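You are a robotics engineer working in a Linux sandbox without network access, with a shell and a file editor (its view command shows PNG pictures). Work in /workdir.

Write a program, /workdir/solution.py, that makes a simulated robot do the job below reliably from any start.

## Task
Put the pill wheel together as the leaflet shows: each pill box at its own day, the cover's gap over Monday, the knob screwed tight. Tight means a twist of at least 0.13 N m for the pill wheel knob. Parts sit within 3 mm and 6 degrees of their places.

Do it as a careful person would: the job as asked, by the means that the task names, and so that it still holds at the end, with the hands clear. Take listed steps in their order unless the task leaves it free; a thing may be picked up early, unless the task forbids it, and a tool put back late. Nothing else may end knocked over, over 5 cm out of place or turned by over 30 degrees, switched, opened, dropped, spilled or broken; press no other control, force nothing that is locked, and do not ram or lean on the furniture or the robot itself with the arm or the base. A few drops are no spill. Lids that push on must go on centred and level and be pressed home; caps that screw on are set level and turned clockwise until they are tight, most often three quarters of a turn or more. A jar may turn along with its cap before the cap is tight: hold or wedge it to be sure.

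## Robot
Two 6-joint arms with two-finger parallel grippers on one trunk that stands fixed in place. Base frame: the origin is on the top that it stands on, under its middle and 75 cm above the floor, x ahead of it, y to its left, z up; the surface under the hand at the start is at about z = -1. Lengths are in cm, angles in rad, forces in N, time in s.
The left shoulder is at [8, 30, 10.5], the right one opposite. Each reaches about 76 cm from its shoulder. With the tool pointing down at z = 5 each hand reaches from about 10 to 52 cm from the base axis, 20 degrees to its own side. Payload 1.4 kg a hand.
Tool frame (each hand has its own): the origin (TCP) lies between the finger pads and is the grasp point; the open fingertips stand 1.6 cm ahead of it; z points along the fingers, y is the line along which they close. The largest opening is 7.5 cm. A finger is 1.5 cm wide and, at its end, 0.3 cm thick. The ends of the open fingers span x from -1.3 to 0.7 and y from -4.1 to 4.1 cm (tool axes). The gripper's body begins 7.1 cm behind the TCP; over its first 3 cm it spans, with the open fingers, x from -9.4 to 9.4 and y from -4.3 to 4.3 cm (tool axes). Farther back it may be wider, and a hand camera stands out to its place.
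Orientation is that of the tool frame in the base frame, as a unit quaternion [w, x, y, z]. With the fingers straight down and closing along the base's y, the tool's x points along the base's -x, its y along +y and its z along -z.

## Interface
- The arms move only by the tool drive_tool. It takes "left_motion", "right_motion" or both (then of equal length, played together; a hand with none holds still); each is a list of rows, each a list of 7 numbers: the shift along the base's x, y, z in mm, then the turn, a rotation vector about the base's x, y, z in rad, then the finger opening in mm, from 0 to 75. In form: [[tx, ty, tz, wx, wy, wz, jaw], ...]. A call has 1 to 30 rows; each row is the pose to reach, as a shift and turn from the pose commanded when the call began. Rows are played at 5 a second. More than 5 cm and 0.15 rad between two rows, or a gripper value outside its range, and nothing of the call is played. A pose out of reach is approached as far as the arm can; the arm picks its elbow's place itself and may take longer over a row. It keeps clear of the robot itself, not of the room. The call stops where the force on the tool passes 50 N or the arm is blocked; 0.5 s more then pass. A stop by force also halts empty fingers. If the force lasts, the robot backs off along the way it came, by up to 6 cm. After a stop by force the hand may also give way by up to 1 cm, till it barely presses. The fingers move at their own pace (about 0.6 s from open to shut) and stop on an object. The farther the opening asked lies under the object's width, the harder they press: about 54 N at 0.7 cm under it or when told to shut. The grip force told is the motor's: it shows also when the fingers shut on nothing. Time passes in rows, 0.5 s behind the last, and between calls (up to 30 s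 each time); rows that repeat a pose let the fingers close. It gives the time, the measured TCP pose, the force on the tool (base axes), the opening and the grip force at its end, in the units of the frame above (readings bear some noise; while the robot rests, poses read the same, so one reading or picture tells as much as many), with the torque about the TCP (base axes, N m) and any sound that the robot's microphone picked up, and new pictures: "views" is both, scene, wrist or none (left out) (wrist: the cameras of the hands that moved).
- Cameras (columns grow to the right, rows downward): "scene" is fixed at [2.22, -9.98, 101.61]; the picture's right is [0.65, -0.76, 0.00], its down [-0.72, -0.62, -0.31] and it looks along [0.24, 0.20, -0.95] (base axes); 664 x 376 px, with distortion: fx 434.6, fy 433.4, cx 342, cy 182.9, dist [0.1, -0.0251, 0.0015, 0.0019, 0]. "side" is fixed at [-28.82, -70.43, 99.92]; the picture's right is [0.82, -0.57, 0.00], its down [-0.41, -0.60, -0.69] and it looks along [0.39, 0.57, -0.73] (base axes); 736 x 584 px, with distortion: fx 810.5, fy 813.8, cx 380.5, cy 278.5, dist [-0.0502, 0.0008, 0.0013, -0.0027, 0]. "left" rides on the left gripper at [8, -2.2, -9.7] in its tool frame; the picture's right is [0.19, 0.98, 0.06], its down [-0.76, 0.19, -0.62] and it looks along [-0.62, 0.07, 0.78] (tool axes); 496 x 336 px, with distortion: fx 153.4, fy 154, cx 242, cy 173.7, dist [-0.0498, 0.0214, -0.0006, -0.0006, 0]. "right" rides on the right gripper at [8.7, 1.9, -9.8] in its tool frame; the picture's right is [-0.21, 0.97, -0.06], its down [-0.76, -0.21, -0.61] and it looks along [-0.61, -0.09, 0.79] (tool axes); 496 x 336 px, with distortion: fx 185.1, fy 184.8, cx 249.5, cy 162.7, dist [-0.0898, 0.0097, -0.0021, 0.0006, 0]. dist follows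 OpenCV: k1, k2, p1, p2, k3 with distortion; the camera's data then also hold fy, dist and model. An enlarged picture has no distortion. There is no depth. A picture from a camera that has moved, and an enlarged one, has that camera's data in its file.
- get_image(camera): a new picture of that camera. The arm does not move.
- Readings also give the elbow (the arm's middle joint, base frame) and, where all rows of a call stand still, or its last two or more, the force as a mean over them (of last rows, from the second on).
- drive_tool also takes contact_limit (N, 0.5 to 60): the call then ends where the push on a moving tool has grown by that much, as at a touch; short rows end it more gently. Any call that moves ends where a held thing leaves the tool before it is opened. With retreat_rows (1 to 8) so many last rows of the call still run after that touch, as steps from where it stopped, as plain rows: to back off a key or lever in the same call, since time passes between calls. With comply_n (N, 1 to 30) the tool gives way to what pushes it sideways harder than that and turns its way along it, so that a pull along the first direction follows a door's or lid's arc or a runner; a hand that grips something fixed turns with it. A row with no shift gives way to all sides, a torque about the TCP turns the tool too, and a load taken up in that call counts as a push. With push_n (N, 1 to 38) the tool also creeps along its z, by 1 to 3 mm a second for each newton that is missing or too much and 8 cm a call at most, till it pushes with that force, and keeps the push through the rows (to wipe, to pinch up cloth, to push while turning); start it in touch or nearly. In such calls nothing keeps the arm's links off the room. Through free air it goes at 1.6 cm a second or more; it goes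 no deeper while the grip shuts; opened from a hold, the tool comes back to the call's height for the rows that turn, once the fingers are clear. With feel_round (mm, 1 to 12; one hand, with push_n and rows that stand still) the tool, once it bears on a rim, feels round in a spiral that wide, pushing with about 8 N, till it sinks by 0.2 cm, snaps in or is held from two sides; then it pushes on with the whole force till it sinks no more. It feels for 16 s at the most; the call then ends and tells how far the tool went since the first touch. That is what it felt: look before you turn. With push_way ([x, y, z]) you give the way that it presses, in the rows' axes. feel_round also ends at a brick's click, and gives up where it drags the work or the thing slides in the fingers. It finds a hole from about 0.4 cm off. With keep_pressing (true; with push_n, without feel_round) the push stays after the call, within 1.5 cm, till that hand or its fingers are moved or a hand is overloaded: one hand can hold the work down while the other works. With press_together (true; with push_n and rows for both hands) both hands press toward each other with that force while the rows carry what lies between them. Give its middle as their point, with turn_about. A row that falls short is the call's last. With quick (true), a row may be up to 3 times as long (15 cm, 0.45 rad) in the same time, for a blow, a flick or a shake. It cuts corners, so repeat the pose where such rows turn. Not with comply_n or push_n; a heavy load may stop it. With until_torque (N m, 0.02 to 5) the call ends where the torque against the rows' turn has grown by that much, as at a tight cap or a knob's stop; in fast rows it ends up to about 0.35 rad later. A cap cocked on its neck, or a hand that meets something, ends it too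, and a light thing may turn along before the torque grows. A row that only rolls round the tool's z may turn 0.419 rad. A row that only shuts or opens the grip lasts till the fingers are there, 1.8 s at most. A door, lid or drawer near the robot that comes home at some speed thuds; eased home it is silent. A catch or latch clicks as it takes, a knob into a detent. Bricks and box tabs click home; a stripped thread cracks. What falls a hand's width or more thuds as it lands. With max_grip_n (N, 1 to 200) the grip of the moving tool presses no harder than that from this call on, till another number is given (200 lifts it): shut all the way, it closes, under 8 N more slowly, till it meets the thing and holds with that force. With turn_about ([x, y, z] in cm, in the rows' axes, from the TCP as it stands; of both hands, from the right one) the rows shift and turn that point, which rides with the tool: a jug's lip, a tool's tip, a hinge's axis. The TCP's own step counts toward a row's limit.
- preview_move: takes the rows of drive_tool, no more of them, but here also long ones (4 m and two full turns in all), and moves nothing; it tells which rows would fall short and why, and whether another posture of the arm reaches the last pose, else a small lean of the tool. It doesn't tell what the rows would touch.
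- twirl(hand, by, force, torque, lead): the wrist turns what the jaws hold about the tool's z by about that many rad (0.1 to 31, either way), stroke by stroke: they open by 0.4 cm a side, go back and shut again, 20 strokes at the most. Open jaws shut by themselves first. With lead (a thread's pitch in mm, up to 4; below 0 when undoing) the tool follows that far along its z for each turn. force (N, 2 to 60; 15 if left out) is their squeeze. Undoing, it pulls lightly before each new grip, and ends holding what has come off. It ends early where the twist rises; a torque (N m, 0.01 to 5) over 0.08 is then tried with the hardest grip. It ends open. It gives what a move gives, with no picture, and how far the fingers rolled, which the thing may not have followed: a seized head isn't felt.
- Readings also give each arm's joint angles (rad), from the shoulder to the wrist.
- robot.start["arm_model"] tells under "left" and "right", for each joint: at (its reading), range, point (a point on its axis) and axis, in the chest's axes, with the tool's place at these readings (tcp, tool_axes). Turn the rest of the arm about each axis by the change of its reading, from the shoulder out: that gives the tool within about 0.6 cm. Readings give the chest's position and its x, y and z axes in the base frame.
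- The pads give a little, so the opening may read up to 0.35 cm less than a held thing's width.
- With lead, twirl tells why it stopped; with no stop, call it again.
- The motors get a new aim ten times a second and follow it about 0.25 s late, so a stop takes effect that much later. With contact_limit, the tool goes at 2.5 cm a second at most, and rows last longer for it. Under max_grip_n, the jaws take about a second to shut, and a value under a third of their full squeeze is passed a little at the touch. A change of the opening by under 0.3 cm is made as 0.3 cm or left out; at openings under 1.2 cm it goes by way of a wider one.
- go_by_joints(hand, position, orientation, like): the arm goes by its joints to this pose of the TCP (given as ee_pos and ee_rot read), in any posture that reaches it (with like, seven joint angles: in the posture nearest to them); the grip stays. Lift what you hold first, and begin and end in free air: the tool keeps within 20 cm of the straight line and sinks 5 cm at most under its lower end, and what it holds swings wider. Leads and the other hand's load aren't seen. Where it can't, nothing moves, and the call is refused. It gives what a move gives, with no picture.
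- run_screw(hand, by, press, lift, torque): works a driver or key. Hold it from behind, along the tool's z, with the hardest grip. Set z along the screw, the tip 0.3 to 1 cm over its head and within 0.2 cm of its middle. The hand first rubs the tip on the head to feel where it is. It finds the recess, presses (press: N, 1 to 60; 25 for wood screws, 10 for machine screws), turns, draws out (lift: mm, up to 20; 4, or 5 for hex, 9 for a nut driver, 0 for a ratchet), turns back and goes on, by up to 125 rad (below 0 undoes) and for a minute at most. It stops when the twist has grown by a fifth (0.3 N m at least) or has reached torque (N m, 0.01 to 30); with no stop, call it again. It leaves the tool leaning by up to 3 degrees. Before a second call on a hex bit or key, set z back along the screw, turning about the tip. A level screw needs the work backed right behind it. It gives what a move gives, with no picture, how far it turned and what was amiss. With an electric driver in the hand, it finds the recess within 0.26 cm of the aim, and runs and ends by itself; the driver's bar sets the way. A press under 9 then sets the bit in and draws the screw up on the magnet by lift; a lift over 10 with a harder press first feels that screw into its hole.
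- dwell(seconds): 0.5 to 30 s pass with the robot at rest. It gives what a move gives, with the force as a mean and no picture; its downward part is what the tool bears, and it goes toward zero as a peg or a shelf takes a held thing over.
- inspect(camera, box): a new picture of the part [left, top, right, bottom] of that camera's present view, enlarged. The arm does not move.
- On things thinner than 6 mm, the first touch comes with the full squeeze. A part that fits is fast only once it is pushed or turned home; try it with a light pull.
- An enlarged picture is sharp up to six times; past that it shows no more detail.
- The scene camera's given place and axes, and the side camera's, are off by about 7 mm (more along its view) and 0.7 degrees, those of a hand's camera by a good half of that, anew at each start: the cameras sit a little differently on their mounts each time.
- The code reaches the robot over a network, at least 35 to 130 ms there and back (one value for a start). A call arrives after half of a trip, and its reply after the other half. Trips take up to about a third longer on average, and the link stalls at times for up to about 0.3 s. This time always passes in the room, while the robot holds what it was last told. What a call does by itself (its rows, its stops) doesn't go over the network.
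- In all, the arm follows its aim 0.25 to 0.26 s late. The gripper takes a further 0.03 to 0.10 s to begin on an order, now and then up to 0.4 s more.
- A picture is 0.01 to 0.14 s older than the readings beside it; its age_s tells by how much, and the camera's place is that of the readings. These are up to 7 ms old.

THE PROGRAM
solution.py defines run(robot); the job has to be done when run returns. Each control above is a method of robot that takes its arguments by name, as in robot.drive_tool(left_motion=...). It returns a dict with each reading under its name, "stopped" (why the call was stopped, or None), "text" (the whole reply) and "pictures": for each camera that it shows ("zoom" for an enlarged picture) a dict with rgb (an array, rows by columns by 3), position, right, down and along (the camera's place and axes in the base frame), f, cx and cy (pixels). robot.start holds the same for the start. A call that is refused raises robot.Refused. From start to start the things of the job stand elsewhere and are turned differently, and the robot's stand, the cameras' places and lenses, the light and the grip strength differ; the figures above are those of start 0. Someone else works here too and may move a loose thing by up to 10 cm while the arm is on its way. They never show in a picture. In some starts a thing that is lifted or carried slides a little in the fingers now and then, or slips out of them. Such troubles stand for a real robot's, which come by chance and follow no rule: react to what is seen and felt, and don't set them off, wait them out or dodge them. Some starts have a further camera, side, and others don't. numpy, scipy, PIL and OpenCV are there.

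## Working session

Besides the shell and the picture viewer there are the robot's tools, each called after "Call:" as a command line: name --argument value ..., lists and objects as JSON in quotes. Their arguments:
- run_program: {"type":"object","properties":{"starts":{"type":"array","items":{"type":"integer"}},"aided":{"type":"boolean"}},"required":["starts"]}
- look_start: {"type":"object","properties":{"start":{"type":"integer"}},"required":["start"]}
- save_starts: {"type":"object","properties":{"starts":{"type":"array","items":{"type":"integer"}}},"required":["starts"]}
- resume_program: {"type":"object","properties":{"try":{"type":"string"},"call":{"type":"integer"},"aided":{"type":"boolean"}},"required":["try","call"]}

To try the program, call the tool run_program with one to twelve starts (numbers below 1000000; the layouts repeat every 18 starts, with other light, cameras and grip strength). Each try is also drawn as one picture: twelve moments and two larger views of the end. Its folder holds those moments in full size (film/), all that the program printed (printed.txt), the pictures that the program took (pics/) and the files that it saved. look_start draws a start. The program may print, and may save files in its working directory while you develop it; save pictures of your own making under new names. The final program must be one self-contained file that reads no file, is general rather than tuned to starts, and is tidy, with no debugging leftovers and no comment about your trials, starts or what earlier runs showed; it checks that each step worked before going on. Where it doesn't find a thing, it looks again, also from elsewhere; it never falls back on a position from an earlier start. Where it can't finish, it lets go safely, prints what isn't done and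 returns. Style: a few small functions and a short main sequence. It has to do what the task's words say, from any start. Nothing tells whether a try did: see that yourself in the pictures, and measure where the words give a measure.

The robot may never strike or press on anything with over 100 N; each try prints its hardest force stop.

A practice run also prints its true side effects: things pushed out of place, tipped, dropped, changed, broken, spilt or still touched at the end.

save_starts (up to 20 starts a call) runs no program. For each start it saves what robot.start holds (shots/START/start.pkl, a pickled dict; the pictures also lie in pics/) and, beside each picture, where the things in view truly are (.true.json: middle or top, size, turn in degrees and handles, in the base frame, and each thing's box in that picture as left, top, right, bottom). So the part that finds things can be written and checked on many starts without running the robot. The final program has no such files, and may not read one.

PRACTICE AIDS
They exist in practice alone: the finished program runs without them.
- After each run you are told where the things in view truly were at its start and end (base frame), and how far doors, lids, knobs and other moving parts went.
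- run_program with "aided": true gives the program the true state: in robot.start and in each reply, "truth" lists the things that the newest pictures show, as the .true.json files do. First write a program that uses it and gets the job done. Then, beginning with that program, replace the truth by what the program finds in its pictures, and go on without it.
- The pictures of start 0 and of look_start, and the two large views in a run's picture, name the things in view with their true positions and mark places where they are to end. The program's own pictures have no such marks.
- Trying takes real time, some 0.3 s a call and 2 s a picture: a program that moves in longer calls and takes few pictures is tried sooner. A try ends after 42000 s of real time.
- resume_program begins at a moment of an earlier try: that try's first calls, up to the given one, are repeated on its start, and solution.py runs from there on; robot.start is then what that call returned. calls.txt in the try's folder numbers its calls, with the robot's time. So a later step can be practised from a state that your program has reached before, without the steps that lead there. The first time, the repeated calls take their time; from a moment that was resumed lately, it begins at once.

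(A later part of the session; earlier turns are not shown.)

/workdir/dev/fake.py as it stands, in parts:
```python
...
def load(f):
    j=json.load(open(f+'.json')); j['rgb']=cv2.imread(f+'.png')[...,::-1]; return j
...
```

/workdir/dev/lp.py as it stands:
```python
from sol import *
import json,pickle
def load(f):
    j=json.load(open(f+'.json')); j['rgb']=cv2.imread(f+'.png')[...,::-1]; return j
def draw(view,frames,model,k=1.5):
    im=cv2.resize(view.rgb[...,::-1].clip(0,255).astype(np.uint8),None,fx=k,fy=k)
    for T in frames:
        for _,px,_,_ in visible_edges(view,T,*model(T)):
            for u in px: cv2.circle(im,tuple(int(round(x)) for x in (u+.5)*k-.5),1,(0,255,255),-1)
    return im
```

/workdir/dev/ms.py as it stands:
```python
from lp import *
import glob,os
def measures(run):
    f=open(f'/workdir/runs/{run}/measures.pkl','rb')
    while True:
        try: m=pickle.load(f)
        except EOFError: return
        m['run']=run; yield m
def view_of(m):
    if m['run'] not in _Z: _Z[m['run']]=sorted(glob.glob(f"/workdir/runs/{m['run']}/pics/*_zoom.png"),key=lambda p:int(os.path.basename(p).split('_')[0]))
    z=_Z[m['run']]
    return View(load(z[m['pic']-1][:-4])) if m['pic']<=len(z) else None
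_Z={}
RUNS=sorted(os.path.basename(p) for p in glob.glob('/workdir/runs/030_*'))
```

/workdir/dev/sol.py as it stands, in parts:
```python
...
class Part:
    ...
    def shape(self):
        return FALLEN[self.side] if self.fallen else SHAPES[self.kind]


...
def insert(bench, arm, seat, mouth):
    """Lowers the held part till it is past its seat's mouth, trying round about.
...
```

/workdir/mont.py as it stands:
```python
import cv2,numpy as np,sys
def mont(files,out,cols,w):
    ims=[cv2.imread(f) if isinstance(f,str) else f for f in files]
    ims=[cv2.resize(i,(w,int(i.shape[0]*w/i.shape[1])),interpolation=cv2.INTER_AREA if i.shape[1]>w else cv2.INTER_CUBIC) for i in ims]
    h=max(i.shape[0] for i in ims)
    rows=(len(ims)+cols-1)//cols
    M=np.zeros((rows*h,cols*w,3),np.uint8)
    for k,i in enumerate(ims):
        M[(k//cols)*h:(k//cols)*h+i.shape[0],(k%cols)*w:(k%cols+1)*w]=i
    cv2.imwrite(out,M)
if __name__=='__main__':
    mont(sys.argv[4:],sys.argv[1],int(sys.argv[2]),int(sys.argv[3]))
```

Call:
run_program --starts '[306,137,310,311,312,313,314,315,316,317,321,327]'

```text
start 306: the program ran to its end; ended at 1196 s after 727 calls; force stops 0; side effects: none; picture: runs/041_start306/film.png
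truly, at the start (base frame, cm): pill wheel base middle [32.7, 3.6, 3.3], turned -101.0 degrees; monday pill box middle [40.6, -26.4, 0.8], turned -79.0 degrees; tuesday pill box middle [27.9, 34.9, 0.8], turned 93.0 degrees; wednesday pill box middle [37.7, 24.2, 0.8], turned 167.0 degrees; thursday pill box middle [22.4, 27.0, 0.8], turned 61.0 degrees; friday pill box middle [20.3, 37.4, 0.8], turned -176.0 degrees; saturday pill box middle [29.1, -11.7, 0.8], turned 0.0 degrees; sunday pill box middle [38.6, -12.8, 0.8], turned -42.0 degrees; pill wheel cover middle [24.2, -27.3, -0.1], turned -92.0 degrees; pill wheel knob middle [39.1, 30.3, 0.2], turned -140.0 degrees; medicine box middle [66.5, -31.3, 0.3], turned -44.0 degrees; pill wheel leaflet middle [59.9, 5.7, 13.0], turned -100.0 degrees; coaster middle [66.0, 55.0, -0.7], turned -84.0 degrees; medicine box middle [71.1, -49.6, 0.2], turned -59.0 degrees
truly, at the end (base frame, cm): pill wheel base middle [33.0, 3.8, 3.3], turned -102.0 degrees; monday pill box middle [27.9, 4.9, 2.7], turned 168.0 degrees; tuesday pill box middle [30.8, 8.4, 2.7], turned 116.0 degrees; wednesday pill box middle [35.3, 8.5, 2.7], turned 65.0 degrees; thursday pill box middle [38.0, 5.0, 2.7], turned 14.0 degrees; friday pill box middle [37.1, 0.6, 2.7], turned -38.0 degrees; saturday pill box middle [33.1, -1.3, 2.7], turned -90.0 degrees; sunday pill box middle [29.0, 0.6, 2.7], turned -141.0 degrees; pill wheel cover middle [33.4, 3.7, 5.4], turned 165.0 degrees; pill wheel knob middle [33.0, 3.8, 7.5], turned 89.0 degrees
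The pill wheel is put together.

start 137: the program ran to its end; ended at 1188 s after 729 calls; force stops 0; side effects: none; picture: runs/041_start137/film.png
truly, at the start (base frame, cm): pill wheel base middle [39.5, -14.0, 3.8], turned -21.0 degrees; monday pill box middle [31.6, 7.3, 1.6], turned -7.0 degrees; tuesday pill box middle [19.4, -15.5, 1.6], turned 13.0 degrees; wednesday pill box middle [63.5, -31.3, 1.6], turned -178.0 degrees; thursday pill box middle [13.6, 0.1, 1.6], turned 94.0 degrees; friday pill box middle [5.7, 12.6, 1.6], turned -56.0 degrees; saturday pill box middle [30.4, -2.6, 1.6], turned -146.0 degrees; sunday pill box middle [27.6, -36.2, 1.6], turned 92.0 degrees; pill wheel cover middle [41.0, -55.7, 0.8], turned 88.0 degrees; pill wheel knob middle [47.9, -37.6, 1.0], turned 153.0 degrees; coaster middle [34.7, 31.0, 0.2], turned -64.0 degrees; pill wheel leaflet middle [62.5, -1.8, 14.0], turned -50.0 degrees
truly, at the end (base frame, cm): pill wheel base middle [38.9, -12.3, 3.8], turned -30.0 degrees; monday pill box middle [36.6, -16.4, 3.3], turned -120.0 degrees; tuesday pill box middle [34.2, -13.0, 3.3], turned -171.0 degrees; wednesday pill box middle [35.5, -9.1, 3.3], turned 137.0 degrees; thursday pill box middle [39.3, -7.6, 3.3], turned 86.0 degrees; friday pill box middle [42.9, -9.6, 3.3], turned 35.0 degrees; saturday pill box middle [43.5, -13.7, 3.3], turned -17.0 degrees; sunday pill box middle [40.7, -16.7, 3.3], turned -68.0 degrees; pill wheel cover middle [39.1, -12.0, 5.8], turned -120.0 degrees; pill wheel knob middle [38.9, -12.3, 7.7], turned 43.0 degrees; coaster middle [34.7, 31.0, 0.2], turned -64.0 degrees
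The pill wheel is put together.

start 310: the program ran to its end; ended at 1391 s after 860 calls; force stops 0; side effects: none; picture: runs/041_start310/film.png
truly, at the start (base frame, cm): pill wheel base middle [34.5, -10.3, 3.4], turned -111.0 degrees; monday pill box middle [23.8, -27.0, 1.1], turned 9.0 degrees; tuesday pill box middle [36.5, -29.5, 1.1], turned -41.0 degrees; wednesday pill box middle [26.6, 8.7, 1.1], turned 88.0 degrees; thursday pill box middle [12.7, 19.8, 1.1], turned -147.0 degrees; friday pill box middle [41.8, -38.8, 1.1], turned 90.0 degrees; saturday pill box middle [36.2, 6.7, 1.1], turned -2.0 degrees; sunday pill box middle [27.7, 17.3, 1.1], turned 129.0 degrees; pill wheel cover middle [22.3, -43.5, 0.3], turned 55.0 degrees; pill wheel knob middle [37.7, 14.6, 0.5], turned 167.0 degrees; pill wheel leaflet middle [62.0, -20.6, 13.0], turned -91.0 degrees; coaster middle [63.7, 32.9, -0.3], turned -98.0 degrees; medicine box middle [67.4, -54.1, 0.6], turned -48.0 degrees; medicine box middle [58.6, -66.3, 0.6], turned -137.0 degrees
truly, at the end (base frame, cm): pill wheel base middle [34.4, -10.3, 3.4], turned -110.0 degrees; monday pill box middle [29.9, -8.6, 2.9], turned 160.0 degrees; tuesday pill box middle [32.9, -5.6, 2.9], turned 108.0 degrees; wednesday pill box middle [37.0, -6.3, 2.9], turned 57.0 degrees; thursday pill box middle [39.2, -9.9, 2.9], turned 6.0 degrees; friday pill box middle [37.8, -13.8, 2.9], turned -46.0 degrees; saturday pill box middle [33.8, -15.1, 2.9], turned -97.0 degrees; sunday pill box middle [30.2, -12.8, 2.9], turned -149.0 degrees; pill wheel cover middle [34.7, -10.4, 5.5], turned 160.0 degrees; pill wheel knob middle [34.4, -10.3, 7.4], turned 55.0 degrees
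Looking again: the left arm was stopped: left hand out of reach, approached as far as the arm can.
Looking again: the left arm was stopped: left hand out of reach, approached as far as the arm can.
Looking again: the left arm was stopped: left hand out of reach, approached as far as the arm can.
Looking again: the Thursday box is not where it should be.
The pill wheel is put together.

start 311: the program ran to its end; ended at 1282 s after 807 calls; force stops 0; side effects: none; picture: runs/041_start311/film.png
truly, at the start (base frame, cm): pill wheel base middle [36.9, -20.7, 4.2], turned 142.0 degrees; monday pill box middle [18.0, 14.6, 1.7], turned -16.0 degrees; tuesday pill box middle [12.1, -13.8, 1.7], turned 42.0 degrees; wednesday pill box middle [25.6, -2.8, 1.7], turned -137.0 degrees; thursday pill box middle [55.1, -21.2, 1.7], turned -21.0 degrees; friday pill box middle [12.2, 1.7, 1.7], turned -42.0 degrees; saturday pill box middle [23.5, -11.0, 1.7], turned 174.0 degrees; sunday pill box middle [33.9, -42.5, 1.7], turned 47.0 degrees; pill wheel cover middle [41.5, -58.3, 0.8], turned 87.0 degrees; pill wheel knob middle [48.3, -32.1, 1.1], turned -114.0 degrees; coaster middle [35.1, 30.6, 0.1], turned 5.0 degrees; pill wheel leaflet middle [65.9, -11.8, 12.2], turned -50.0 degrees; medicine box middle [82.1, -36.6, 1.0], turned -23.0 degrees
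truly, at the end (base frame, cm): pill wheel base middle [36.9, -20.5, 4.2], turned 142.0 degrees; monday pill box middle [40.2, -16.4, 3.6], turned 52.0 degrees; tuesday pill box middle [42.2, -20.5, 3.6], turned 1.0 degrees; wednesday pill box middle [40.2, -24.7, 3.6], turned -51.0 degrees; thursday pill box middle [35.7, -25.8, 3.6], turned -102.0 degrees; friday pill box middle [32.1, -22.9, 3.6], turned -154.0 degrees; saturday pill box middle [32.0, -18.3, 3.6], turned 154.0 degrees; sunday pill box middle [35.7, -15.3, 3.6], turned 103.0 degrees; pill wheel cover middle [36.7, -20.8, 6.5], turned 51.0 degrees; pill wheel knob middle [36.9, -20.5, 8.6], turned 165.0 degrees; coaster middle [35.1, 30.6, 0.1], turned 5.0 degrees
Looking again: the Monday box is not where it should be.
The pill wheel is put together.

start 312: the program ran to its end; ended at 2165 s after 953 calls; force stops 0; side effects: pw tuesday on the floor; picture: runs/041_start312/film.png
truly, at the start (base frame, cm): pill wheel base middle [34.4, 25.5, 3.8], turned 9.0 degrees; monday pill box middle [44.8, 42.8, 1.5], turned 32.0 degrees; tuesday pill box middle [25.8, 52.0, 1.5], turned -171.0 degrees; wednesday pill box middle [34.6, -8.7, 1.5], turned 91.0 degrees; thursday pill box middle [36.0, 68.7, 1.5], turned -69.0 degrees; friday pill box middle [48.0, 16.1, 1.5], turned 130.0 degrees; saturday pill box middle [34.5, 2.1, 1.5], turned -20.0 degrees; sunday pill box middle [25.8, 41.4, 1.5], turned -154.0 degrees; pill wheel cover middle [16.0, 0.4, 0.7], turned -2.0 degrees; pill wheel knob middle [52.6, 54.1, 0.9], turned -94.0 degrees; medicine box middle [67.6, -24.1, 1.1], turned -127.0 degrees; pill wheel leaflet middle [66.7, 13.3, 13.5], turned -91.0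 degrees; medicine box middle [67.2, -37.7, 1.2], turned -109.0 degrees
truly, at the end (base frame, cm): pill wheel base middle [34.4, 25.5, 3.8], turned 9.0 degrees; monday pill box middle [35.2, 20.8, 3.2], turned -81.0 degrees; tuesday pill box middle [-41.8, -25.3, -72.2], turned 29.0 degrees; wednesday pill box middle [34.6, -8.7, 1.5], turned 91.0 degrees; thursday pill box middle [36.0, 68.7, 1.5], turned -69.0 degrees; friday pill box middle [48.0, 16.1, 1.5], turned 130.0 degrees; saturday pill box middle [34.5, 2.1, 1.5], turned -20.0 degrees; sunday pill box middle [25.8, 41.4, 1.5], turned -154.0 degrees; pill wheel cover middle [16.0, 0.4, 0.7], turned -2.0 degrees; pill wheel knob middle [52.6, 54.1, 0.9], turned -94.0 degrees
Looking again: the views of the wheel disagree.
Looking again: the Tuesday box is not where it should be.
Looking again: the Tuesday box is nowhere in sight.
Looking again: the Tuesday box is nowhere in sight.
Looking again: the Tuesday box is not where it should be.
Looking again: the Tuesday box is not where it should be.
Looking again: the Tuesday box is not where it should be.
Looking again: the Tuesday box is nowhere in sight.
Looking again: the Tuesday box is nowhere in sight.
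Looking again: the Tuesday box is not where it should be.
Looking again: the Tuesday box is not where it should be.
Not done: seating the Tuesday box, seating the Wednesday box, seating the Thursday box, seating the Friday box, seating the Saturday box, seating the Sunday box, checking the boxes, putting the cover on, setting the knob on, tightening the knob, letting the knob go, checking the cover, clearing the hands

start 313: the program ran to its end; ended at 1286 s after 828 calls; force stops 0; side effects: none; picture: runs/041_start313/film.png
truly, at the start (base frame, cm): pill wheel base middle [30.3, -0.3, 3.1], turned 168.0 degrees; monday pill box middle [37.5, 18.7, 0.8], turned 149.0 degrees; tuesday pill box middle [37.4, 32.0, 0.8], turned -155.0 degrees; wednesday pill box middle [47.8, -25.0, 0.8], turned 96.0 degrees; thursday pill box middle [24.1, 24.8, 0.8], turned 180.0 degrees; friday pill box middle [44.7, -16.7, 0.8], turned 174.0 degrees; saturday pill box middle [27.1, 14.3, 0.8], turned -176.0 degrees; sunday pill box middle [14.5, -11.1, 0.8], turned -165.0 degrees; pill wheel cover middle [25.9, -33.7, 0.0], turned 20.0 degrees; pill wheel knob middle [16.2, 34.9, 0.2], turned -141.0 degrees; pill wheel leaflet middle [56.7, 14.3, 11.5], turned -73.0 degrees; medicine box middle [65.0, -37.9, 0.3], turned -50.0 degrees; coaster middle [62.9, 45.9, -0.6], turned -52.0 degrees; medicine box middle [65.2, -51.3, 0.4], turned -150.0 degrees
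truly, at the end (base frame, cm): pill wheel base middle [30.1, -0.1, 3.1], turned 167.0 degrees; monday pill box middle [31.2, 4.6, 2.5], turned 78.0 degrees; tuesday pill box middle [34.5, 2.0, 2.5], turned 26.0 degrees; wednesday pill box middle [34.5, -2.1, 2.5], turned -25.0 degrees; thursday pill box middle [31.2, -4.8, 2.5], turned -76.0 degrees; friday pill box middle [27.1, -3.9, 2.5], turned -128.0 degrees; saturday pill box middle [25.3, -0.1, 2.5], turned -180.0 degrees; sunday pill box middle [27.1, 3.7, 2.5], turned 129.0 degrees; pill wheel cover middle [30.0, -0.5, 5.1], turned 78.0 degrees; pill wheel knob middle [30.1, -0.1, 7.0], turned -131.0 degrees
The pill wheel is put together.

start 314: the program ran to its end; ended at 1343 s after 781 calls; force stops 0; side effects: none; picture: runs/041_start314/film.png
truly, at the start (base frame, cm): pill wheel base middle [30.9, -11.6, 3.6], turned -170.0 degrees; monday pill box middle [9.0, 9.9, 1.4], turned 9.0 degrees; tuesday pill box middle [38.8, 28.6, 1.4], turned -141.0 degrees; wednesday pill box middle [16.5, -26.2, 1.4], turned 166.0 degrees; thursday pill box middle [24.0, -28.5, 1.4], turned 138.0 degrees; friday pill box middle [41.1, -36.3, 1.4], turned 117.0 degrees; saturday pill box middle [29.1, 3.4, 1.4], turned -179.0 degrees; sunday pill box middle [25.2, 14.0, 1.4], turned -145.0 degrees; pill wheel cover middle [13.7, -46.8, 0.6], turned 43.0 degrees; pill wheel knob middle [17.6, 6.2, 0.8], turned 130.0 degrees; pill wheel leaflet middle [55.8, -13.5, 12.7], turned -95.0 degrees; coaster middle [59.6, 41.3, 0.0], turned -35.0 degrees; medicine box middle [62.0, -51.3, 1.1], turned -55.0 degrees; medicine box middle [60.1, -67.5, 1.0], turned -62.0 degrees
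truly, at the end (base frame, cm): pill wheel base middle [29.3, -9.4, 3.6], turned -173.0 degrees; monday pill box middle [28.6, -4.7, 3.1], turned 97.0 degrees; tuesday pill box middle [32.5, -6.0, 3.1], turned 46.0 degrees; wednesday pill box middle [34.0, -9.8, 3.1], turned -6.0 degrees; thursday pill box middle [31.8, -13.3, 3.1], turned -57.0 degrees; friday pill box middle [27.8, -13.9, 3.1], turned -109.0 degrees; saturday pill box middle [24.9, -11.0, 3.1], turned -160.0 degrees; sunday pill box middle [25.3, -7.0, 3.1], turned 149.0 degrees; pill wheel cover middle [29.3, -9.8, 5.6], turned 98.0 degrees; pill wheel knob middle [29.3, -9.4, 7.5], turned 15.0 degrees
The pill wheel is put together.

start 315: the program ran to its end; ended at 1089 s after 683 calls; force stops 0; side effects: none; picture: runs/041_start315/film.png
truly, at the start (base frame, cm): pill wheel base middle [37.5, -11.9, 3.3], turned -83.0 degrees; monday pill box middle [34.3, 0.1, 1.1], turned 172.0 degrees; tuesday pill box middle [33.9, 15.5, 1.1], turned -74.0 degrees; wednesday pill box middle [38.0, -27.6, 1.1], turned 142.0 degrees; thursday pill box middle [26.4, -31.3, 1.1], turned 89.0 degrees; friday pill box middle [39.9, -44.6, 1.1], turned -75.0 degrees; saturday pill box middle [41.9, 5.4, 1.1], turned -10.0 degrees; sunday pill box middle [19.9, -1.7, 1.1], turned 88.0 degrees; pill wheel cover middle [21.4, -47.3, 0.3], turned 54.0 degrees; pill wheel knob middle [27.8, 15.1, 0.5], turned 131.0 degrees; coaster middle [62.5, 27.3, -0.3], turned -71.0 degrees; pill wheel leaflet middle [60.3, -8.6, 12.7], turned -97.0 degrees; medicine box middle [61.7, -55.9, 0.7], turned -102.0 degrees
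truly, at the end (base frame, cm): pill wheel base middle [37.0, -10.5, 3.3], turned -88.0 degrees; monday pill box middle [32.3, -10.7, 2.7], turned -178.0 degrees; tuesday pill box middle [33.9, -7.0, 2.7], turned 130.0 degrees; wednesday pill box middle [37.8, -6.0, 2.7], turned 79.0 degrees; thursday pill box middle [41.1, -8.4, 2.7], turned 28.0 degrees; friday pill box middle [41.2, -12.4, 2.7], turned -24.0 degrees; saturday pill box middle [38.2, -15.0, 2.7], turned -75.0 degrees; sunday pill box middle [34.1, -14.3, 2.7], turned -126.0 degrees; pill wheel cover middle [37.3, -10.6, 5.2], turned -178.0 degrees; pill wheel knob middle [37.0, -10.5, 7.1], turned -64.0 degrees
The pill wheel is put together.

start 316: the program ran to its end; ended at 1211 s after 758 calls; force stops 0; side effects: none; picture: runs/041_start316/film.png
truly, at the start (base frame, cm): pill wheel base middle [30.0, -3.8, 3.2], turned -104.0 degrees; monday pill box middle [11.8, 13.9, 0.9], turned 152.0 degrees; tuesday pill box middle [40.9, -33.6, 0.9], turned 85.0 degrees; wednesday pill box middle [36.3, 33.5, 0.9], turned -38.0 degrees; thursday pill box middle [15.2, -22.3, 0.9], turned 1.0 degrees; friday pill box middle [36.2, -19.7, 0.9], turned 55.0 degrees; saturday pill box middle [37.3, 12.3, 0.9], turned 141.0 degrees; sunday pill box middle [22.1, 15.6, 0.9], turned -175.0 degrees; pill wheel cover middle [21.7, -39.0, 0.1], turned 35.0 degrees; pill wheel knob middle [37.7, 23.4, 0.4], turned 55.0 degrees; medicine box middle [58.2, -45.8, 0.5], turned -105.0 degrees; coaster middle [62.2, 42.3, -0.4], turned 54.0 degrees; pill wheel leaflet middle [59.8, -6.2, 12.7], turned -88.0 degrees; medicine box middle [63.2, -62.0, 0.6], turned -142.0 degrees
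truly, at the end (base frame, cm): pill wheel base middle [29.8, -3.7, 3.2], turned -104.0 degrees; monday pill box middle [25.2, -2.5, 2.7], turned 166.0 degrees; tuesday pill box middle [27.9, 0.7, 2.7], turned 114.0 degrees; wednesday pill box middle [32.0, 0.6, 2.7], turned 63.0 degrees; thursday pill box middle [34.6, -2.8, 2.7], turned 11.0 degrees; friday pill box middle [33.5, -6.7, 2.7], turned -40.0 degrees; saturday pill box middle [29.7, -8.5, 2.7], turned -91.0 degrees; sunday pill box middle [26.1, -6.5, 2.7], turned -143.0 degrees; pill wheel cover middle [30.1, -3.8, 5.2], turned 166.0 degrees; pill wheel knob middle [29.8, -3.7, 7.1], turned 148.0 degrees
The pill wheel is put together.

start 317: the program ran to its end; ended at 1799 s after 772 calls; force stops 0; side effects: none; picture: runs/041_start317/film.png
truly, at the start (base frame, cm): pill wheel base middle [39.5, -14.0, 3.8], turned -21.0 degrees; monday pill box middle [31.6, 7.3, 1.6], turned -7.0 degrees; tuesday pill box middle [19.4, -15.5, 1.6], turned 13.0 degrees; wednesday pill box middle [63.5, -31.3, 1.6], turned -178.0 degrees; thursday pill box middle [13.6, 0.1, 1.6], turned 94.0 degrees; friday pill box middle [5.7, 12.6, 1.6], turned -56.0 degrees; saturday pill box middle [30.4, -2.6, 1.6], turned -146.0 degrees; sunday pill box middle [27.6, -36.2, 1.6], turned 92.0 degrees; pill wheel cover middle [41.0, -55.7, 0.8], turned 88.0 degrees; pill wheel knob middle [47.9, -37.6, 1.0], turned 153.0 degrees; coaster middle [34.7, 31.0, 0.2], turned -64.0 degrees; pill wheel leaflet middle [62.5, -1.8, 14.0], turned -50.0 degrees
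truly, at the end (base frame, cm): pill wheel base middle [39.5, -14.0, 3.8], turned -21.0 degrees; monday pill box middle [37.9, -18.4, 3.3], turned -110.0 degrees; tuesday pill box middle [35.0, -15.4, 3.3], turned -162.0 degrees; wednesday pill box middle [35.5, -11.4, 3.3], turned 146.0 degrees; thursday pill box middle [39.1, -9.3, 3.3], turned 96.0 degrees; friday pill box middle [42.9, -10.7, 3.3], turned 43.0 degrees; saturday pill box middle [44.2, -14.6, 3.3], turned -9.0 degrees; sunday pill box middle [27.2, -35.9, 1.6], turned 148.0 degrees; pill wheel cover middle [41.0, -55.7, 0.8], turned 88.0 degrees; pill wheel knob middle [47.9, -37.6, 1.0], turned 153.0 degrees; coaster middle [34.7, 31.0, 0.2], turned -64.0 degrees
Looking again: the left arm was stopped: left hand out of reach, approached as far as the arm can.
Looking again: the Sunday box is not where it should be.
Looking again: the Sunday box is not where it should be.
Looking again: the Sunday box is not where it should be.
Looking again: the Sunday box is not where it should be.
Looking again: the Sunday box is not where it should be.
Looking again: the Sunday box is not where it should be.
Looking again: the Sunday box is not where it should be.
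Looking again: the Sunday box is not where it should be.
Looking again: the Sunday box is not where it should be.
Looking again: the Sunday box is not where it should be.
Not done: seating the Sunday box, checking the boxes, putting the cover on, setting the knob on, tightening the knob, letting the knob go, checking the cover, clearing the hands

start 321: the program ran to its end; ended at 1243 s after 771 calls; force stops 0; side effects: none; picture: runs/041_start321/film.png
truly, at the start (base frame, cm): pill wheel base middle [32.5, -19.7, 3.2], turned -140.0 degrees; monday pill box middle [10.0, -8.3, 0.8], turned -55.0 degrees; tuesday pill box middle [69.6, -32.0, 0.8], turned -40.0 degrees; wednesday pill box middle [16.4, 4.9, 0.8], turned -176.0 degrees; thursday pill box middle [26.3, 9.1, 0.8], turned -146.0 degrees; friday pill box middle [38.6, 3.2, 0.8], turned 5.0 degrees; saturday pill box middle [27.3, -0.8, 0.8], turned 40.0 degrees; sunday pill box middle [52.5, -18.4, 0.8], turned 66.0 degrees; pill wheel cover middle [52.7, -53.8, 0.0], turned 81.0 degrees; pill wheel knob middle [46.8, -34.0, 0.2], turned 119.0 degrees; coaster middle [25.4, 43.3, -0.6], turned 21.0 degrees; pill wheel leaflet middle [64.2, 2.5, 13.3], turned -46.0 degrees
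truly, at the end (base frame, cm): pill wheel base middle [32.1, -18.8, 3.2], turned -141.0 degrees; monday pill box middle [29.0, -15.0, 2.6], turned 129.0 degrees; tuesday pill box middle [33.1, -14.0, 2.6], turned 78.0 degrees; wednesday pill box middle [36.5, -16.7, 2.6], turned 26.0 degrees; thursday pill box middle [36.5, -20.9, 2.6], turned -25.0 degrees; friday pill box middle [33.2, -23.6, 2.6], turned -77.0 degrees; saturday pill box middle [29.1, -22.7, 2.6], turned -128.0 degrees; sunday pill box middle [27.2, -18.8, 2.6], turned -180.0 degrees; pill wheel cover middle [32.3, -19.2, 5.2], turned 129.0 degrees; pill wheel knob middle [32.1, -18.8, 7.2], turned 132.0 degrees; coaster middle [25.4, 43.3, -0.6], turned 21.0 degrees
The pill wheel is put together.

start 327: the program ran to its end; ended at 3071 s after 1197 calls; force stops 0; side effects: none; picture: runs/041_start327/film.png
truly, at the start (base frame, cm): 
truly, at the end (base frame, cm): pill wheel base middle [25.5, -12.9, 3.7], turned -95.0 degrees; monday pill box middle [20.8, -12.5, 3.2], turned 174.0 degrees; tuesday pill box middle [22.9, -9.0, 3.2], turned 123.0 degrees; wednesday pill box middle [27.0, -8.5, 3.2], turned 72.0 degrees; thursday pill box middle [29.9, -11.3, 3.2], turned 21.0 degrees; friday pill box middle [17.9, -26.7, 1.5], turned 145.0 degrees; saturday pill box middle [35.9, 9.7, 1.5], turned -114.0 degrees; sunday pill box middle [13.6, -1.6, 1.5], turned 93.0 degrees; pill wheel cover middle [16.1, -45.7, 0.7], turned 23.0 degrees; pill wheel knob middle [9.1, 10.8, 0.9], turned -167.0 degrees
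Looking again: the left hand's camera does not find the wheel or the fingers.
Looking again: the Friday box is not where it should be.
Looking again: the Friday box is not where it should be.
Looking again: the Friday box is not where it should be.
Looking again: the Friday box is not where it should be.
Looking again: the Friday box is not where it should be.
Looking again: the Friday box is not where it should be.
Looking again: the Friday box is not where it should be.
Looking again: the Friday box is not where it should be.
Looking again: the Friday box is not where it should be.
Looking again: the Friday box is not where it should be.
Not done: seating the Friday box, seating the Saturday box, seating the Sunday box, checking the boxes, putting the cover on, setting the knob on, tightening the knob, letting the knob go, checking the cover, clearing the hands
```

```bash
cd /workdir; L() { awk -F'[[ ]' -v a=$2 -v b=$3 '$2>=a && $2<=b' runs/$1/log.txt | grep -v "preview\|friction" | cut -c1-${4:-150}; }; declare -f L > dev/L.sh; grep -n "PLAN Tue\|calib\|!! dr" runs/041_start312/log.txt | head -12 | cut -c1-170; echo; c=$(grep "PLAN Tue" runs/041_start312/log.txt | head -1 | cut -d' ' -f1 | tr -d '['); L 041_start312 $c $((c+32)); echo; c=$(grep "PLAN Sun" runs/041_start317/log.txt | head -1 | cut -d' ' -f1 | tr -d '['); L 041_start317 $c $((c+45)); echo; c=$(grep "PLAN Fri" runs/041_start327/log.txt | head -1 | cut -d' ' -f1 | tr -d '['); L 041_start327 $c $((c+18)); grep "Fri" runs/041_start327/log.txt | head -8 | cut -c1-150
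```

```text
20:[39 78s] calib resid max (6.0) at 77 of 89 rms (0.96)
21:[39 78s] SETBACK calibrate the views of the wheel disagree share 0.98
39:[70 138s] calib resid max (5.6) at 77 of 89 rms (0.93)
40:[70 138s] calib ['(5 4 -3 20 -8 -12)', '(4 -1 11 21 -3 -49)'] table (0.45) dia (17.83) wheel (34.1 25.2) (8.4)
67:[118 212s] PLAN Tuesday box left from (25.9 51.5 0.5) lean (0) w (3.9) to (26.0 52.0 0.5) False
270:[397 806s] PLAN Tuesday box left from (12.2 75.4 0.5) lean (10) w (3.1) to (14.0 56.0 1.9) True
337:[490 981s] PLAN Tuesday box left from (23.9 73.2 0.5) lean (0) w (3.1) to (24.0 56.0 1.9) True
404:[583 1197s] PLAN Tuesday box left from (22.8 74.5 0.5) lean (20) w (3.1) to (38.0 42.0 1.9) True
609:[860 1866s] PLAN Tuesday box left from (23.8 74.2 0.5) lean (10) w (3.1) to (24.0 56.0 1.9) True
670:[947 2102s] PLAN Tuesday box left from (11.5 76.0 0.5) lean (30) w (3.1) to (14.0 56.0 1.9) True

[118 212s] PLAN Tuesday box left from (25.9 51.5 0.5) lean (0) w (3.9) to (26.0 52.0 0.5) False
[120 218s]   see l Tue 0.99 d (-5.1 7.7 -4.7 0.7 0.3 0.2) z (-0.47)
[122 220s]   see l Tue 0.99 d (-1.3 0.8 -0.1 0.4 0.0 0.1) z (-0.48)
[126 227s]   see l Tue 0.95 d (-0.4 -0.3 -0.1 0.1 -0.1 0.1) z (1.01)
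[126 227s]   picked gap 3.92 grip 16.1 hold (0.7 -0.0 -0.7 0.2 0.1 0.1)
[131 237s] SETBACK see_part the Tuesday box is not where it should be share 0.32
[135 242s]   wheel 0.98 d (1.2 0.1 0.2 -0.3 0.3 -2.4)
[137 242s] SETBACK see_part the Tuesday box is not where it should be share 0.28
[138 242s] SETBACK see_part the Tuesday box is not where it should be share 0.37
[139 242s] SETBACK see_part the Tuesday box is not where it should be share 0.42
[140 242s] SETBACK see_part the Tuesday box is not where it should be share 0.42
[141 242s] SETBACK see_part the Tuesday box is not where it should be share 0.21
[142 242s]   see s Wed 1.00 d (-4.9 -8.0 -7.6 -0.1 0.0 90.4) z (-0.76)
[143 242s]   see s Thu 0.75 d (-2.7 5.0 -6.0 0.8 -0.1 -69.2) z (-0.60)
[144 242s]   see s Fri 0.94 d (2.2 -2.4 -4.7 0.3 0.6 129.4) z (-0.47)
[145 242s]   see s Sat 0.98 d (-4.5 -0.3 -5.8 -0.3 0.2 -20.5) z (-0.58)
[146 242s]   see s Sun 0.98 d (-0.3 3.8 -9.5 0.2 0.1 -154.1) z (-0.95)
[147 242s]   see s cov 0.86 d (0.4 0.6 -1.8 -0.3 0.0 -2.5) z (-0.18)
[148 242s]   see s kno 0.77 d (-0.9 3.3 -11.3 0.8 0.2 17.5) z (-1.13)
[149 242s] SETBACK see_part the Tuesday box is not where it should be share 0.23
[150 242s] SETBACK see_part the Tuesday box is not where it should be share 0.21

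[329 601s] PLAN Sunday box right from (28.5 -36.4 0.0) lean (0) w (4.0) to (28.0 -36.0 0.0) False
[331 606s]   see r Sun 0.54 d (0.7 -1.7 -2.4 0.1 0.3 -0.0) z (-0.24)
[333 608s]   see r Sun 0.57 d (1.1 0.0 -1.9 -0.4 0.1 0.2) z (-0.43)
[340 619s]   see r Sun 0.81 d (-0.4 1.5 0.5 -0.4 -0.2 -0.2) z (1.20)
[340 619s]   picked gap 3.92 grip 16.5 hold (1.8 -0.1 -1.6 0.6 -0.1 0.4)
[345 629s] SETBACK see_part the Sunday box is not where it should be share 0.53
[350 637s]   wheel 0.95 d (0.9 -0.3 0.4 0.1 -0.4 -2.3)
[352 637s] SETBACK see_part the Sunday box is not where it should be share 0.41
[353 637s] SETBACK see_part the Sunday box is not where it should be share 0.28
[354 637s] SETBACK see_part the Sunday box is not where it should be share 0.32
[355 637s] SETBACK see_part the Sunday box is not where it should be share 0.23
[356 637s] SETBACK see_part the Sunday box is not where it should be share 0.02
[357 637s]   see s cov 0.78 d (3.9 -2.7 -5.6 -0.5 0.1 88.0) z (-0.56)
[358 637s]   see s kno 0.60 d (10.2 0.1 -12.9 -0.0 -0.4 -4.1) z (-1.29)
[359 637s] SETBACK see_part the Sunday box is not where it should be share 0.01
[360 637s] SETBACK see_part the Sunday box is not where it should be share 0.02
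[364 674s] SETBACK see_part the Sunday box is not where it should be share 0.43
[365 674s] SETBACK see_part the Sunday box is not where it should be share 0.31
[366 674s] SETBACK see_part the Sunday box is not where it should be share 0.36
[367 674s] SETBACK see_part the Sunday box is not where it should be share 0.24
[368 674s] SETBACK see_part the Sunday box is not where it should be share 0.01
[369 674s] SETBACK see_part the Sunday box is not where it should be share 0.01
[370 674s] SETBACK see_part the Sunday box is not where it should be share 0.02
[374 707s] SETBACK see_part the Sunday box is not where it should be share 0.30

[394 726s] PLAN Friday box right from (15.5 -22.4 0.1) lean (20) w (3.2) to (30.0 22.0 1.5) True
[396 730s] SETBACK see_part the Friday box is not where it should be share 0.05
[401 737s]   wheel 0.80 d (0.2 -0.2 0.4 0.3 -0.1 2.6)
[403 737s] SETBACK see_part the Friday box is not where it should be share 0.36
[404 737s] SETBACK see_part the Friday box is not where it should be share 0.37
[405 737s] SETBACK see_part the Friday box is not where it should be share 0.36
[406 737s] SETBACK see_part the Friday box is not where it should be share 0.42
[407 737s] SETBACK see_part the Friday box is not where it should be share 0.17
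[408 737s]   see s Sat 0.88 d (4.7 4.8 -7.8 0.7 0.2 -114.7) z (-0.78)
[409 737s]   see s Sun 0.81 d (5.3 2.4 -4.2 0.2 -0.6 92.4) z (-0.42)
[410 737s] SETBACK see_part the cover is not where it should be share 0.18
[411 737s]   see s kno 0.77 d (1.9 4.5 -7.9 0.2 -0.2 -10.1) z (-0.79)
[412 737s] SETBACK see_part the Friday box is not where it should be share 0.07
[105 153s] SETBACK see_part the Friday box is not where it should be share 0.35
[106 153s] SETBACK see_part the Friday box is not where it should be share 0.38
[107 153s] SETBACK see_part the Friday box is not where it should be share 0.28
[108 153s] SETBACK see_part the Friday box is not where it should be share 0.42
[115 194s] SETBACK see_part the Friday box is not where it should be share 0.37
[116 194s] SETBACK see_part the Friday box is not where it should be share 0.37
[117 194s] SETBACK see_part the Friday box is not where it should be share 0.29
[118 194s] SETBACK see_part the Friday box is not where it should be share 0.42
```

```bash
cd /workdir; python3 mont.py v/a.jpg 4 420 runs/041_start312/fit/{126,131,137,143}.jpg runs/041_start317/fit/{331,345,352,358}.jpg runs/041_start327/fit/{105,403,396,410}.jpg; grep "see . Fri\|see . Tue" runs/041_start327/log.txt runs/041_start312/log.txt | grep "~" | cut -c1-120 | head -16
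```

```text
runs/041_start327/log.txt:[149 319s]   see l Fri~2+1 0.91 d (-0.4 8.1 -1.8 -5.3 16.9 70.2) z (-0.18)
runs/041_start327/log.txt:[481 942s]   see l Fri~2+1 0.85 d (-4.4 12.1 -4.3 -18.5 -7.7 -106.1) z (-0.43)
runs/041_start327/log.txt:[835 1973s]   see l Fri~2+1 0.84 d (-3.7 11.0 -2.9 -5.5 16.5 70.8) z (-0.29)
runs/041_start327/log.txt:[1101 2757s]   see l Fri~2+1 0.81 d (-3.1 7.3 -4.7 -5.0 16.6 70.2) z (-0.47)
runs/041_start312/log.txt:[394 806s]   see r Tue~1+1 0.71 d (-2.0 1.4 -3.7 -10.7 -6.0 -69.9) z (-0.37)
runs/041_start312/log.txt:[487 981s]   see r Tue~1+1 0.70 d (-3.7 -0.1 -3.0 -11.2 -5.1 -62.5) z (-0.30)
runs/041_start312/log.txt:[580 1197s]   see r Tue~1+1 0.56 d (-3.4 -4.3 -1.7 -10.8 -5.3 -63.4) z (-0.17)
runs/041_start312/log.txt:[857 1866s]   see r Tue~1+1 0.72 d (3.0 -3.8 -2.5 -11.0 -5.4 -63.5) z (-0.25)
runs/041_start312/log.txt:[944 2102s]   see r Tue~1+1 0.34 d (-4.7 -5.8 -1.6 -11.0 -6.1 -67.9) z (-0.16)
```

View /workdir/v/a.jpg

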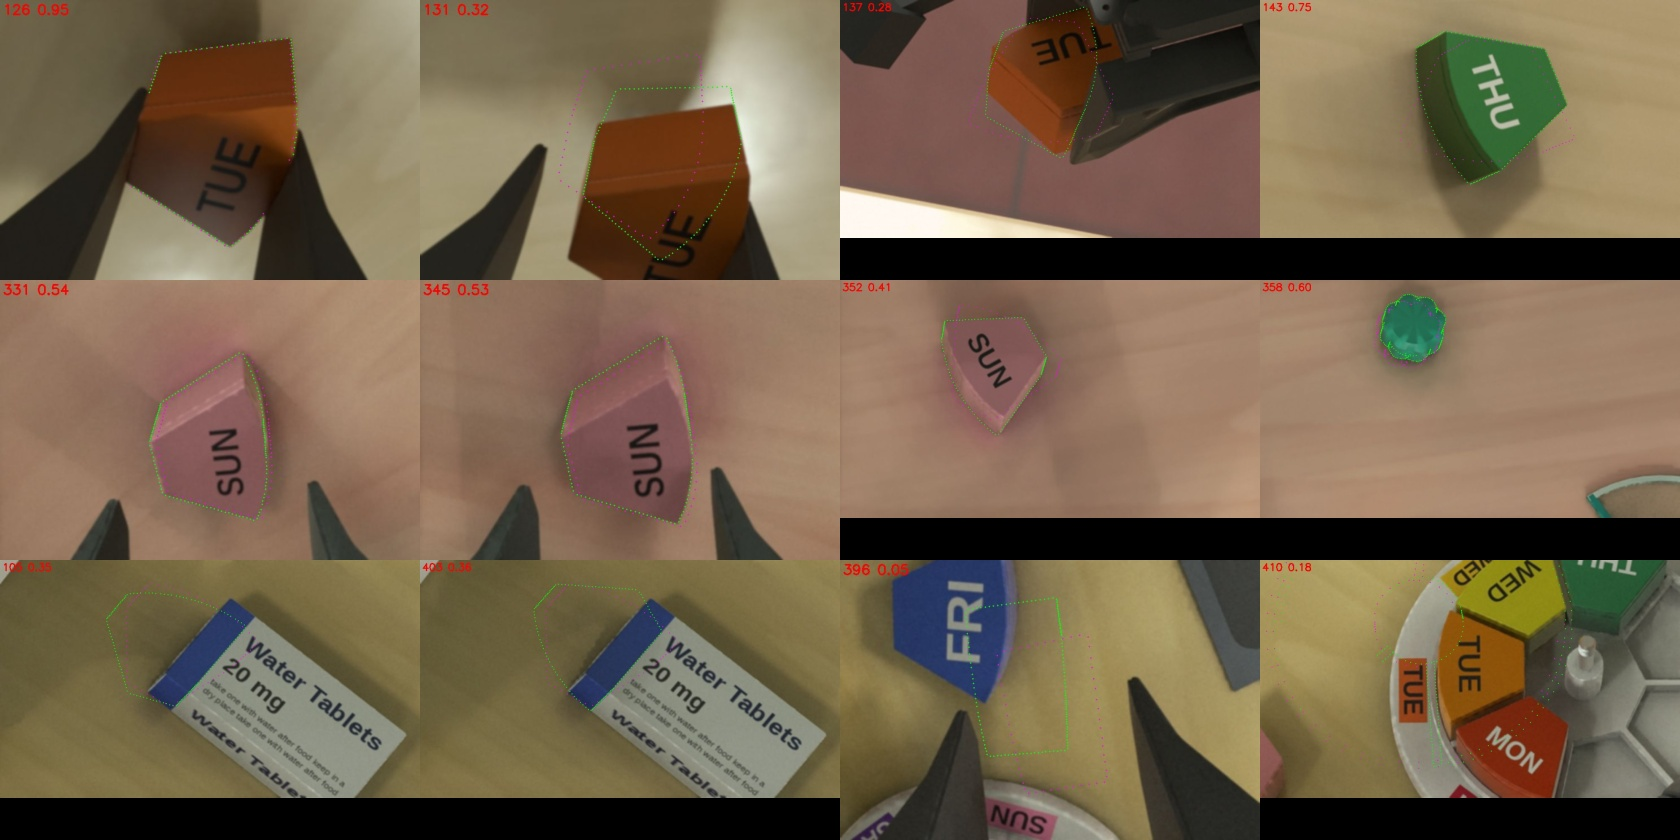

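```bash
cd /workdir; awk '$1>=123 && $1<=133' runs/041_start312/joints.txt | cut -c1-150; python3 - <<'E'
import json,glob,cv2,numpy as np
import sys; sys.path.insert(0,'dev')
from ms import *
o=[]
for f in sorted(glob.glob('runs/041_start327/pics/1[0-9][0-9]_zoom.json')):
    j=json.load(open(f))
    if j['f']<600 and j['position'][2]>80: o.append(f[:-5]+'.png')
print(o,j['position'])
ims=[cv2.imread(f) for f in o[2:6]]
for m in measures('041_start312'):
    if m['call'] in (131,137): ims.append(view_of(m).rgb[...,::-1].astype(np.uint8))
ims=[cv2.resize(i,(560,int(560*i.shape[0]/i.shape[1]))) for i in ims]; h=max(i.shape[0] for i in ims); ims=[np.pad(i,((0,h-i.shape[0]),(0,0),(0,0))) for i in ims]
cv2.imwrite('v/a.jpg',np.vstack([np.hstack(ims[:3]),np.hstack(ims[3:6])]))
E
```

```text
123 l 7 moved (-1.8 21.1 65.9 -91.2 2.0 3.6) lead (-8.1 17.5 14.5 -4.4 8.1 7.1) F (-0.3 -0.7 3.2) (-0.07 -0.03 -0.04)
124 l 4 moved (-1.1 3.7 0.7 -1.0 1.9 3.4) lead (-7.0 13.8 13.8 -3.4 6.2 3.8) F (0.3 -1.3 2.6) (-0.02 0.00 0.00)
125 l 6 moved (3.6 -9.2 -50.2 65.9 -2.1 -0.0) lead (-5.1 -22.0 -8.5 8.0 -0.7 -1.6) F (-0.5 0.3 -2.9) (0.03 -0.03 -0.02)
127 l 12 moved (-21.6 -103.3 120.9 2.9 -4.6 860.6) lead (-6.0 8.6 7.7 -2.5 -13.6 3.6) F (-0.4 -0.9 1.8) (0.01 0.07 -0.02)
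128 l 5 moved (-3.4 14.8 39.1 -55.5 -3.2 9.5) lead (-9.2 13.9 12.7 -11.3 -21.9 2.9) F (0.2 -0.7 2.0) (-0.01 0.05 -0.02)
129 l 4 moved (-0.0 0.2 0.2 -2.8 0.2 -0.0) lead (-9.2 13.7 12.5 -8.5 -22.1 2.9) F (1.2 -0.5 2.4) (0.01 0.10 0.00)
130 l 9 moved (4.4 -29.7 -86.8 127.1 1.2 0.8) lead (-5.9 -18.1 -17.2 8.9 -3.9 -2.5) F (-0.5 -0.1 -3.8) (0.04 -0.01 -0.01)
132 l 15 moved (-927.8 -402.3 -47.6 279.4 -3.5 -1639.0) lead (-12.2 7.0 -22.7 13.1 -9.2 -20.9) F (3.0 -2.8 -3.5) (0.00 0.04 0.01)
['runs/041_start327/pics/120_zoom.png', 'runs/041_start327/pics/138_zoom.png', 'runs/041_start327/pics/148_zoom.png', 'runs/041_start327/pics/160_zoom.png', 'runs/041_start327/pics/171_zoom.png'] [38.22, 17.13, 14.37]Traceback (most recent call last):
  File "<stdin>", line 13, in <module>
    return _nx.concatenate(arrs, 0, dtype=dtype, casting=casting)
           ~~~~~~~~~~~~~~~^^^^^^^^^^^^^^^^^^^^^^^^^^^^^^^^^^^^^^^
ValueError: all the input array dimensions except for the concatenation axis must match exactly, but along dimension 1, the array at index 0 has size 1680 and the array at index 1 has size 1120
```

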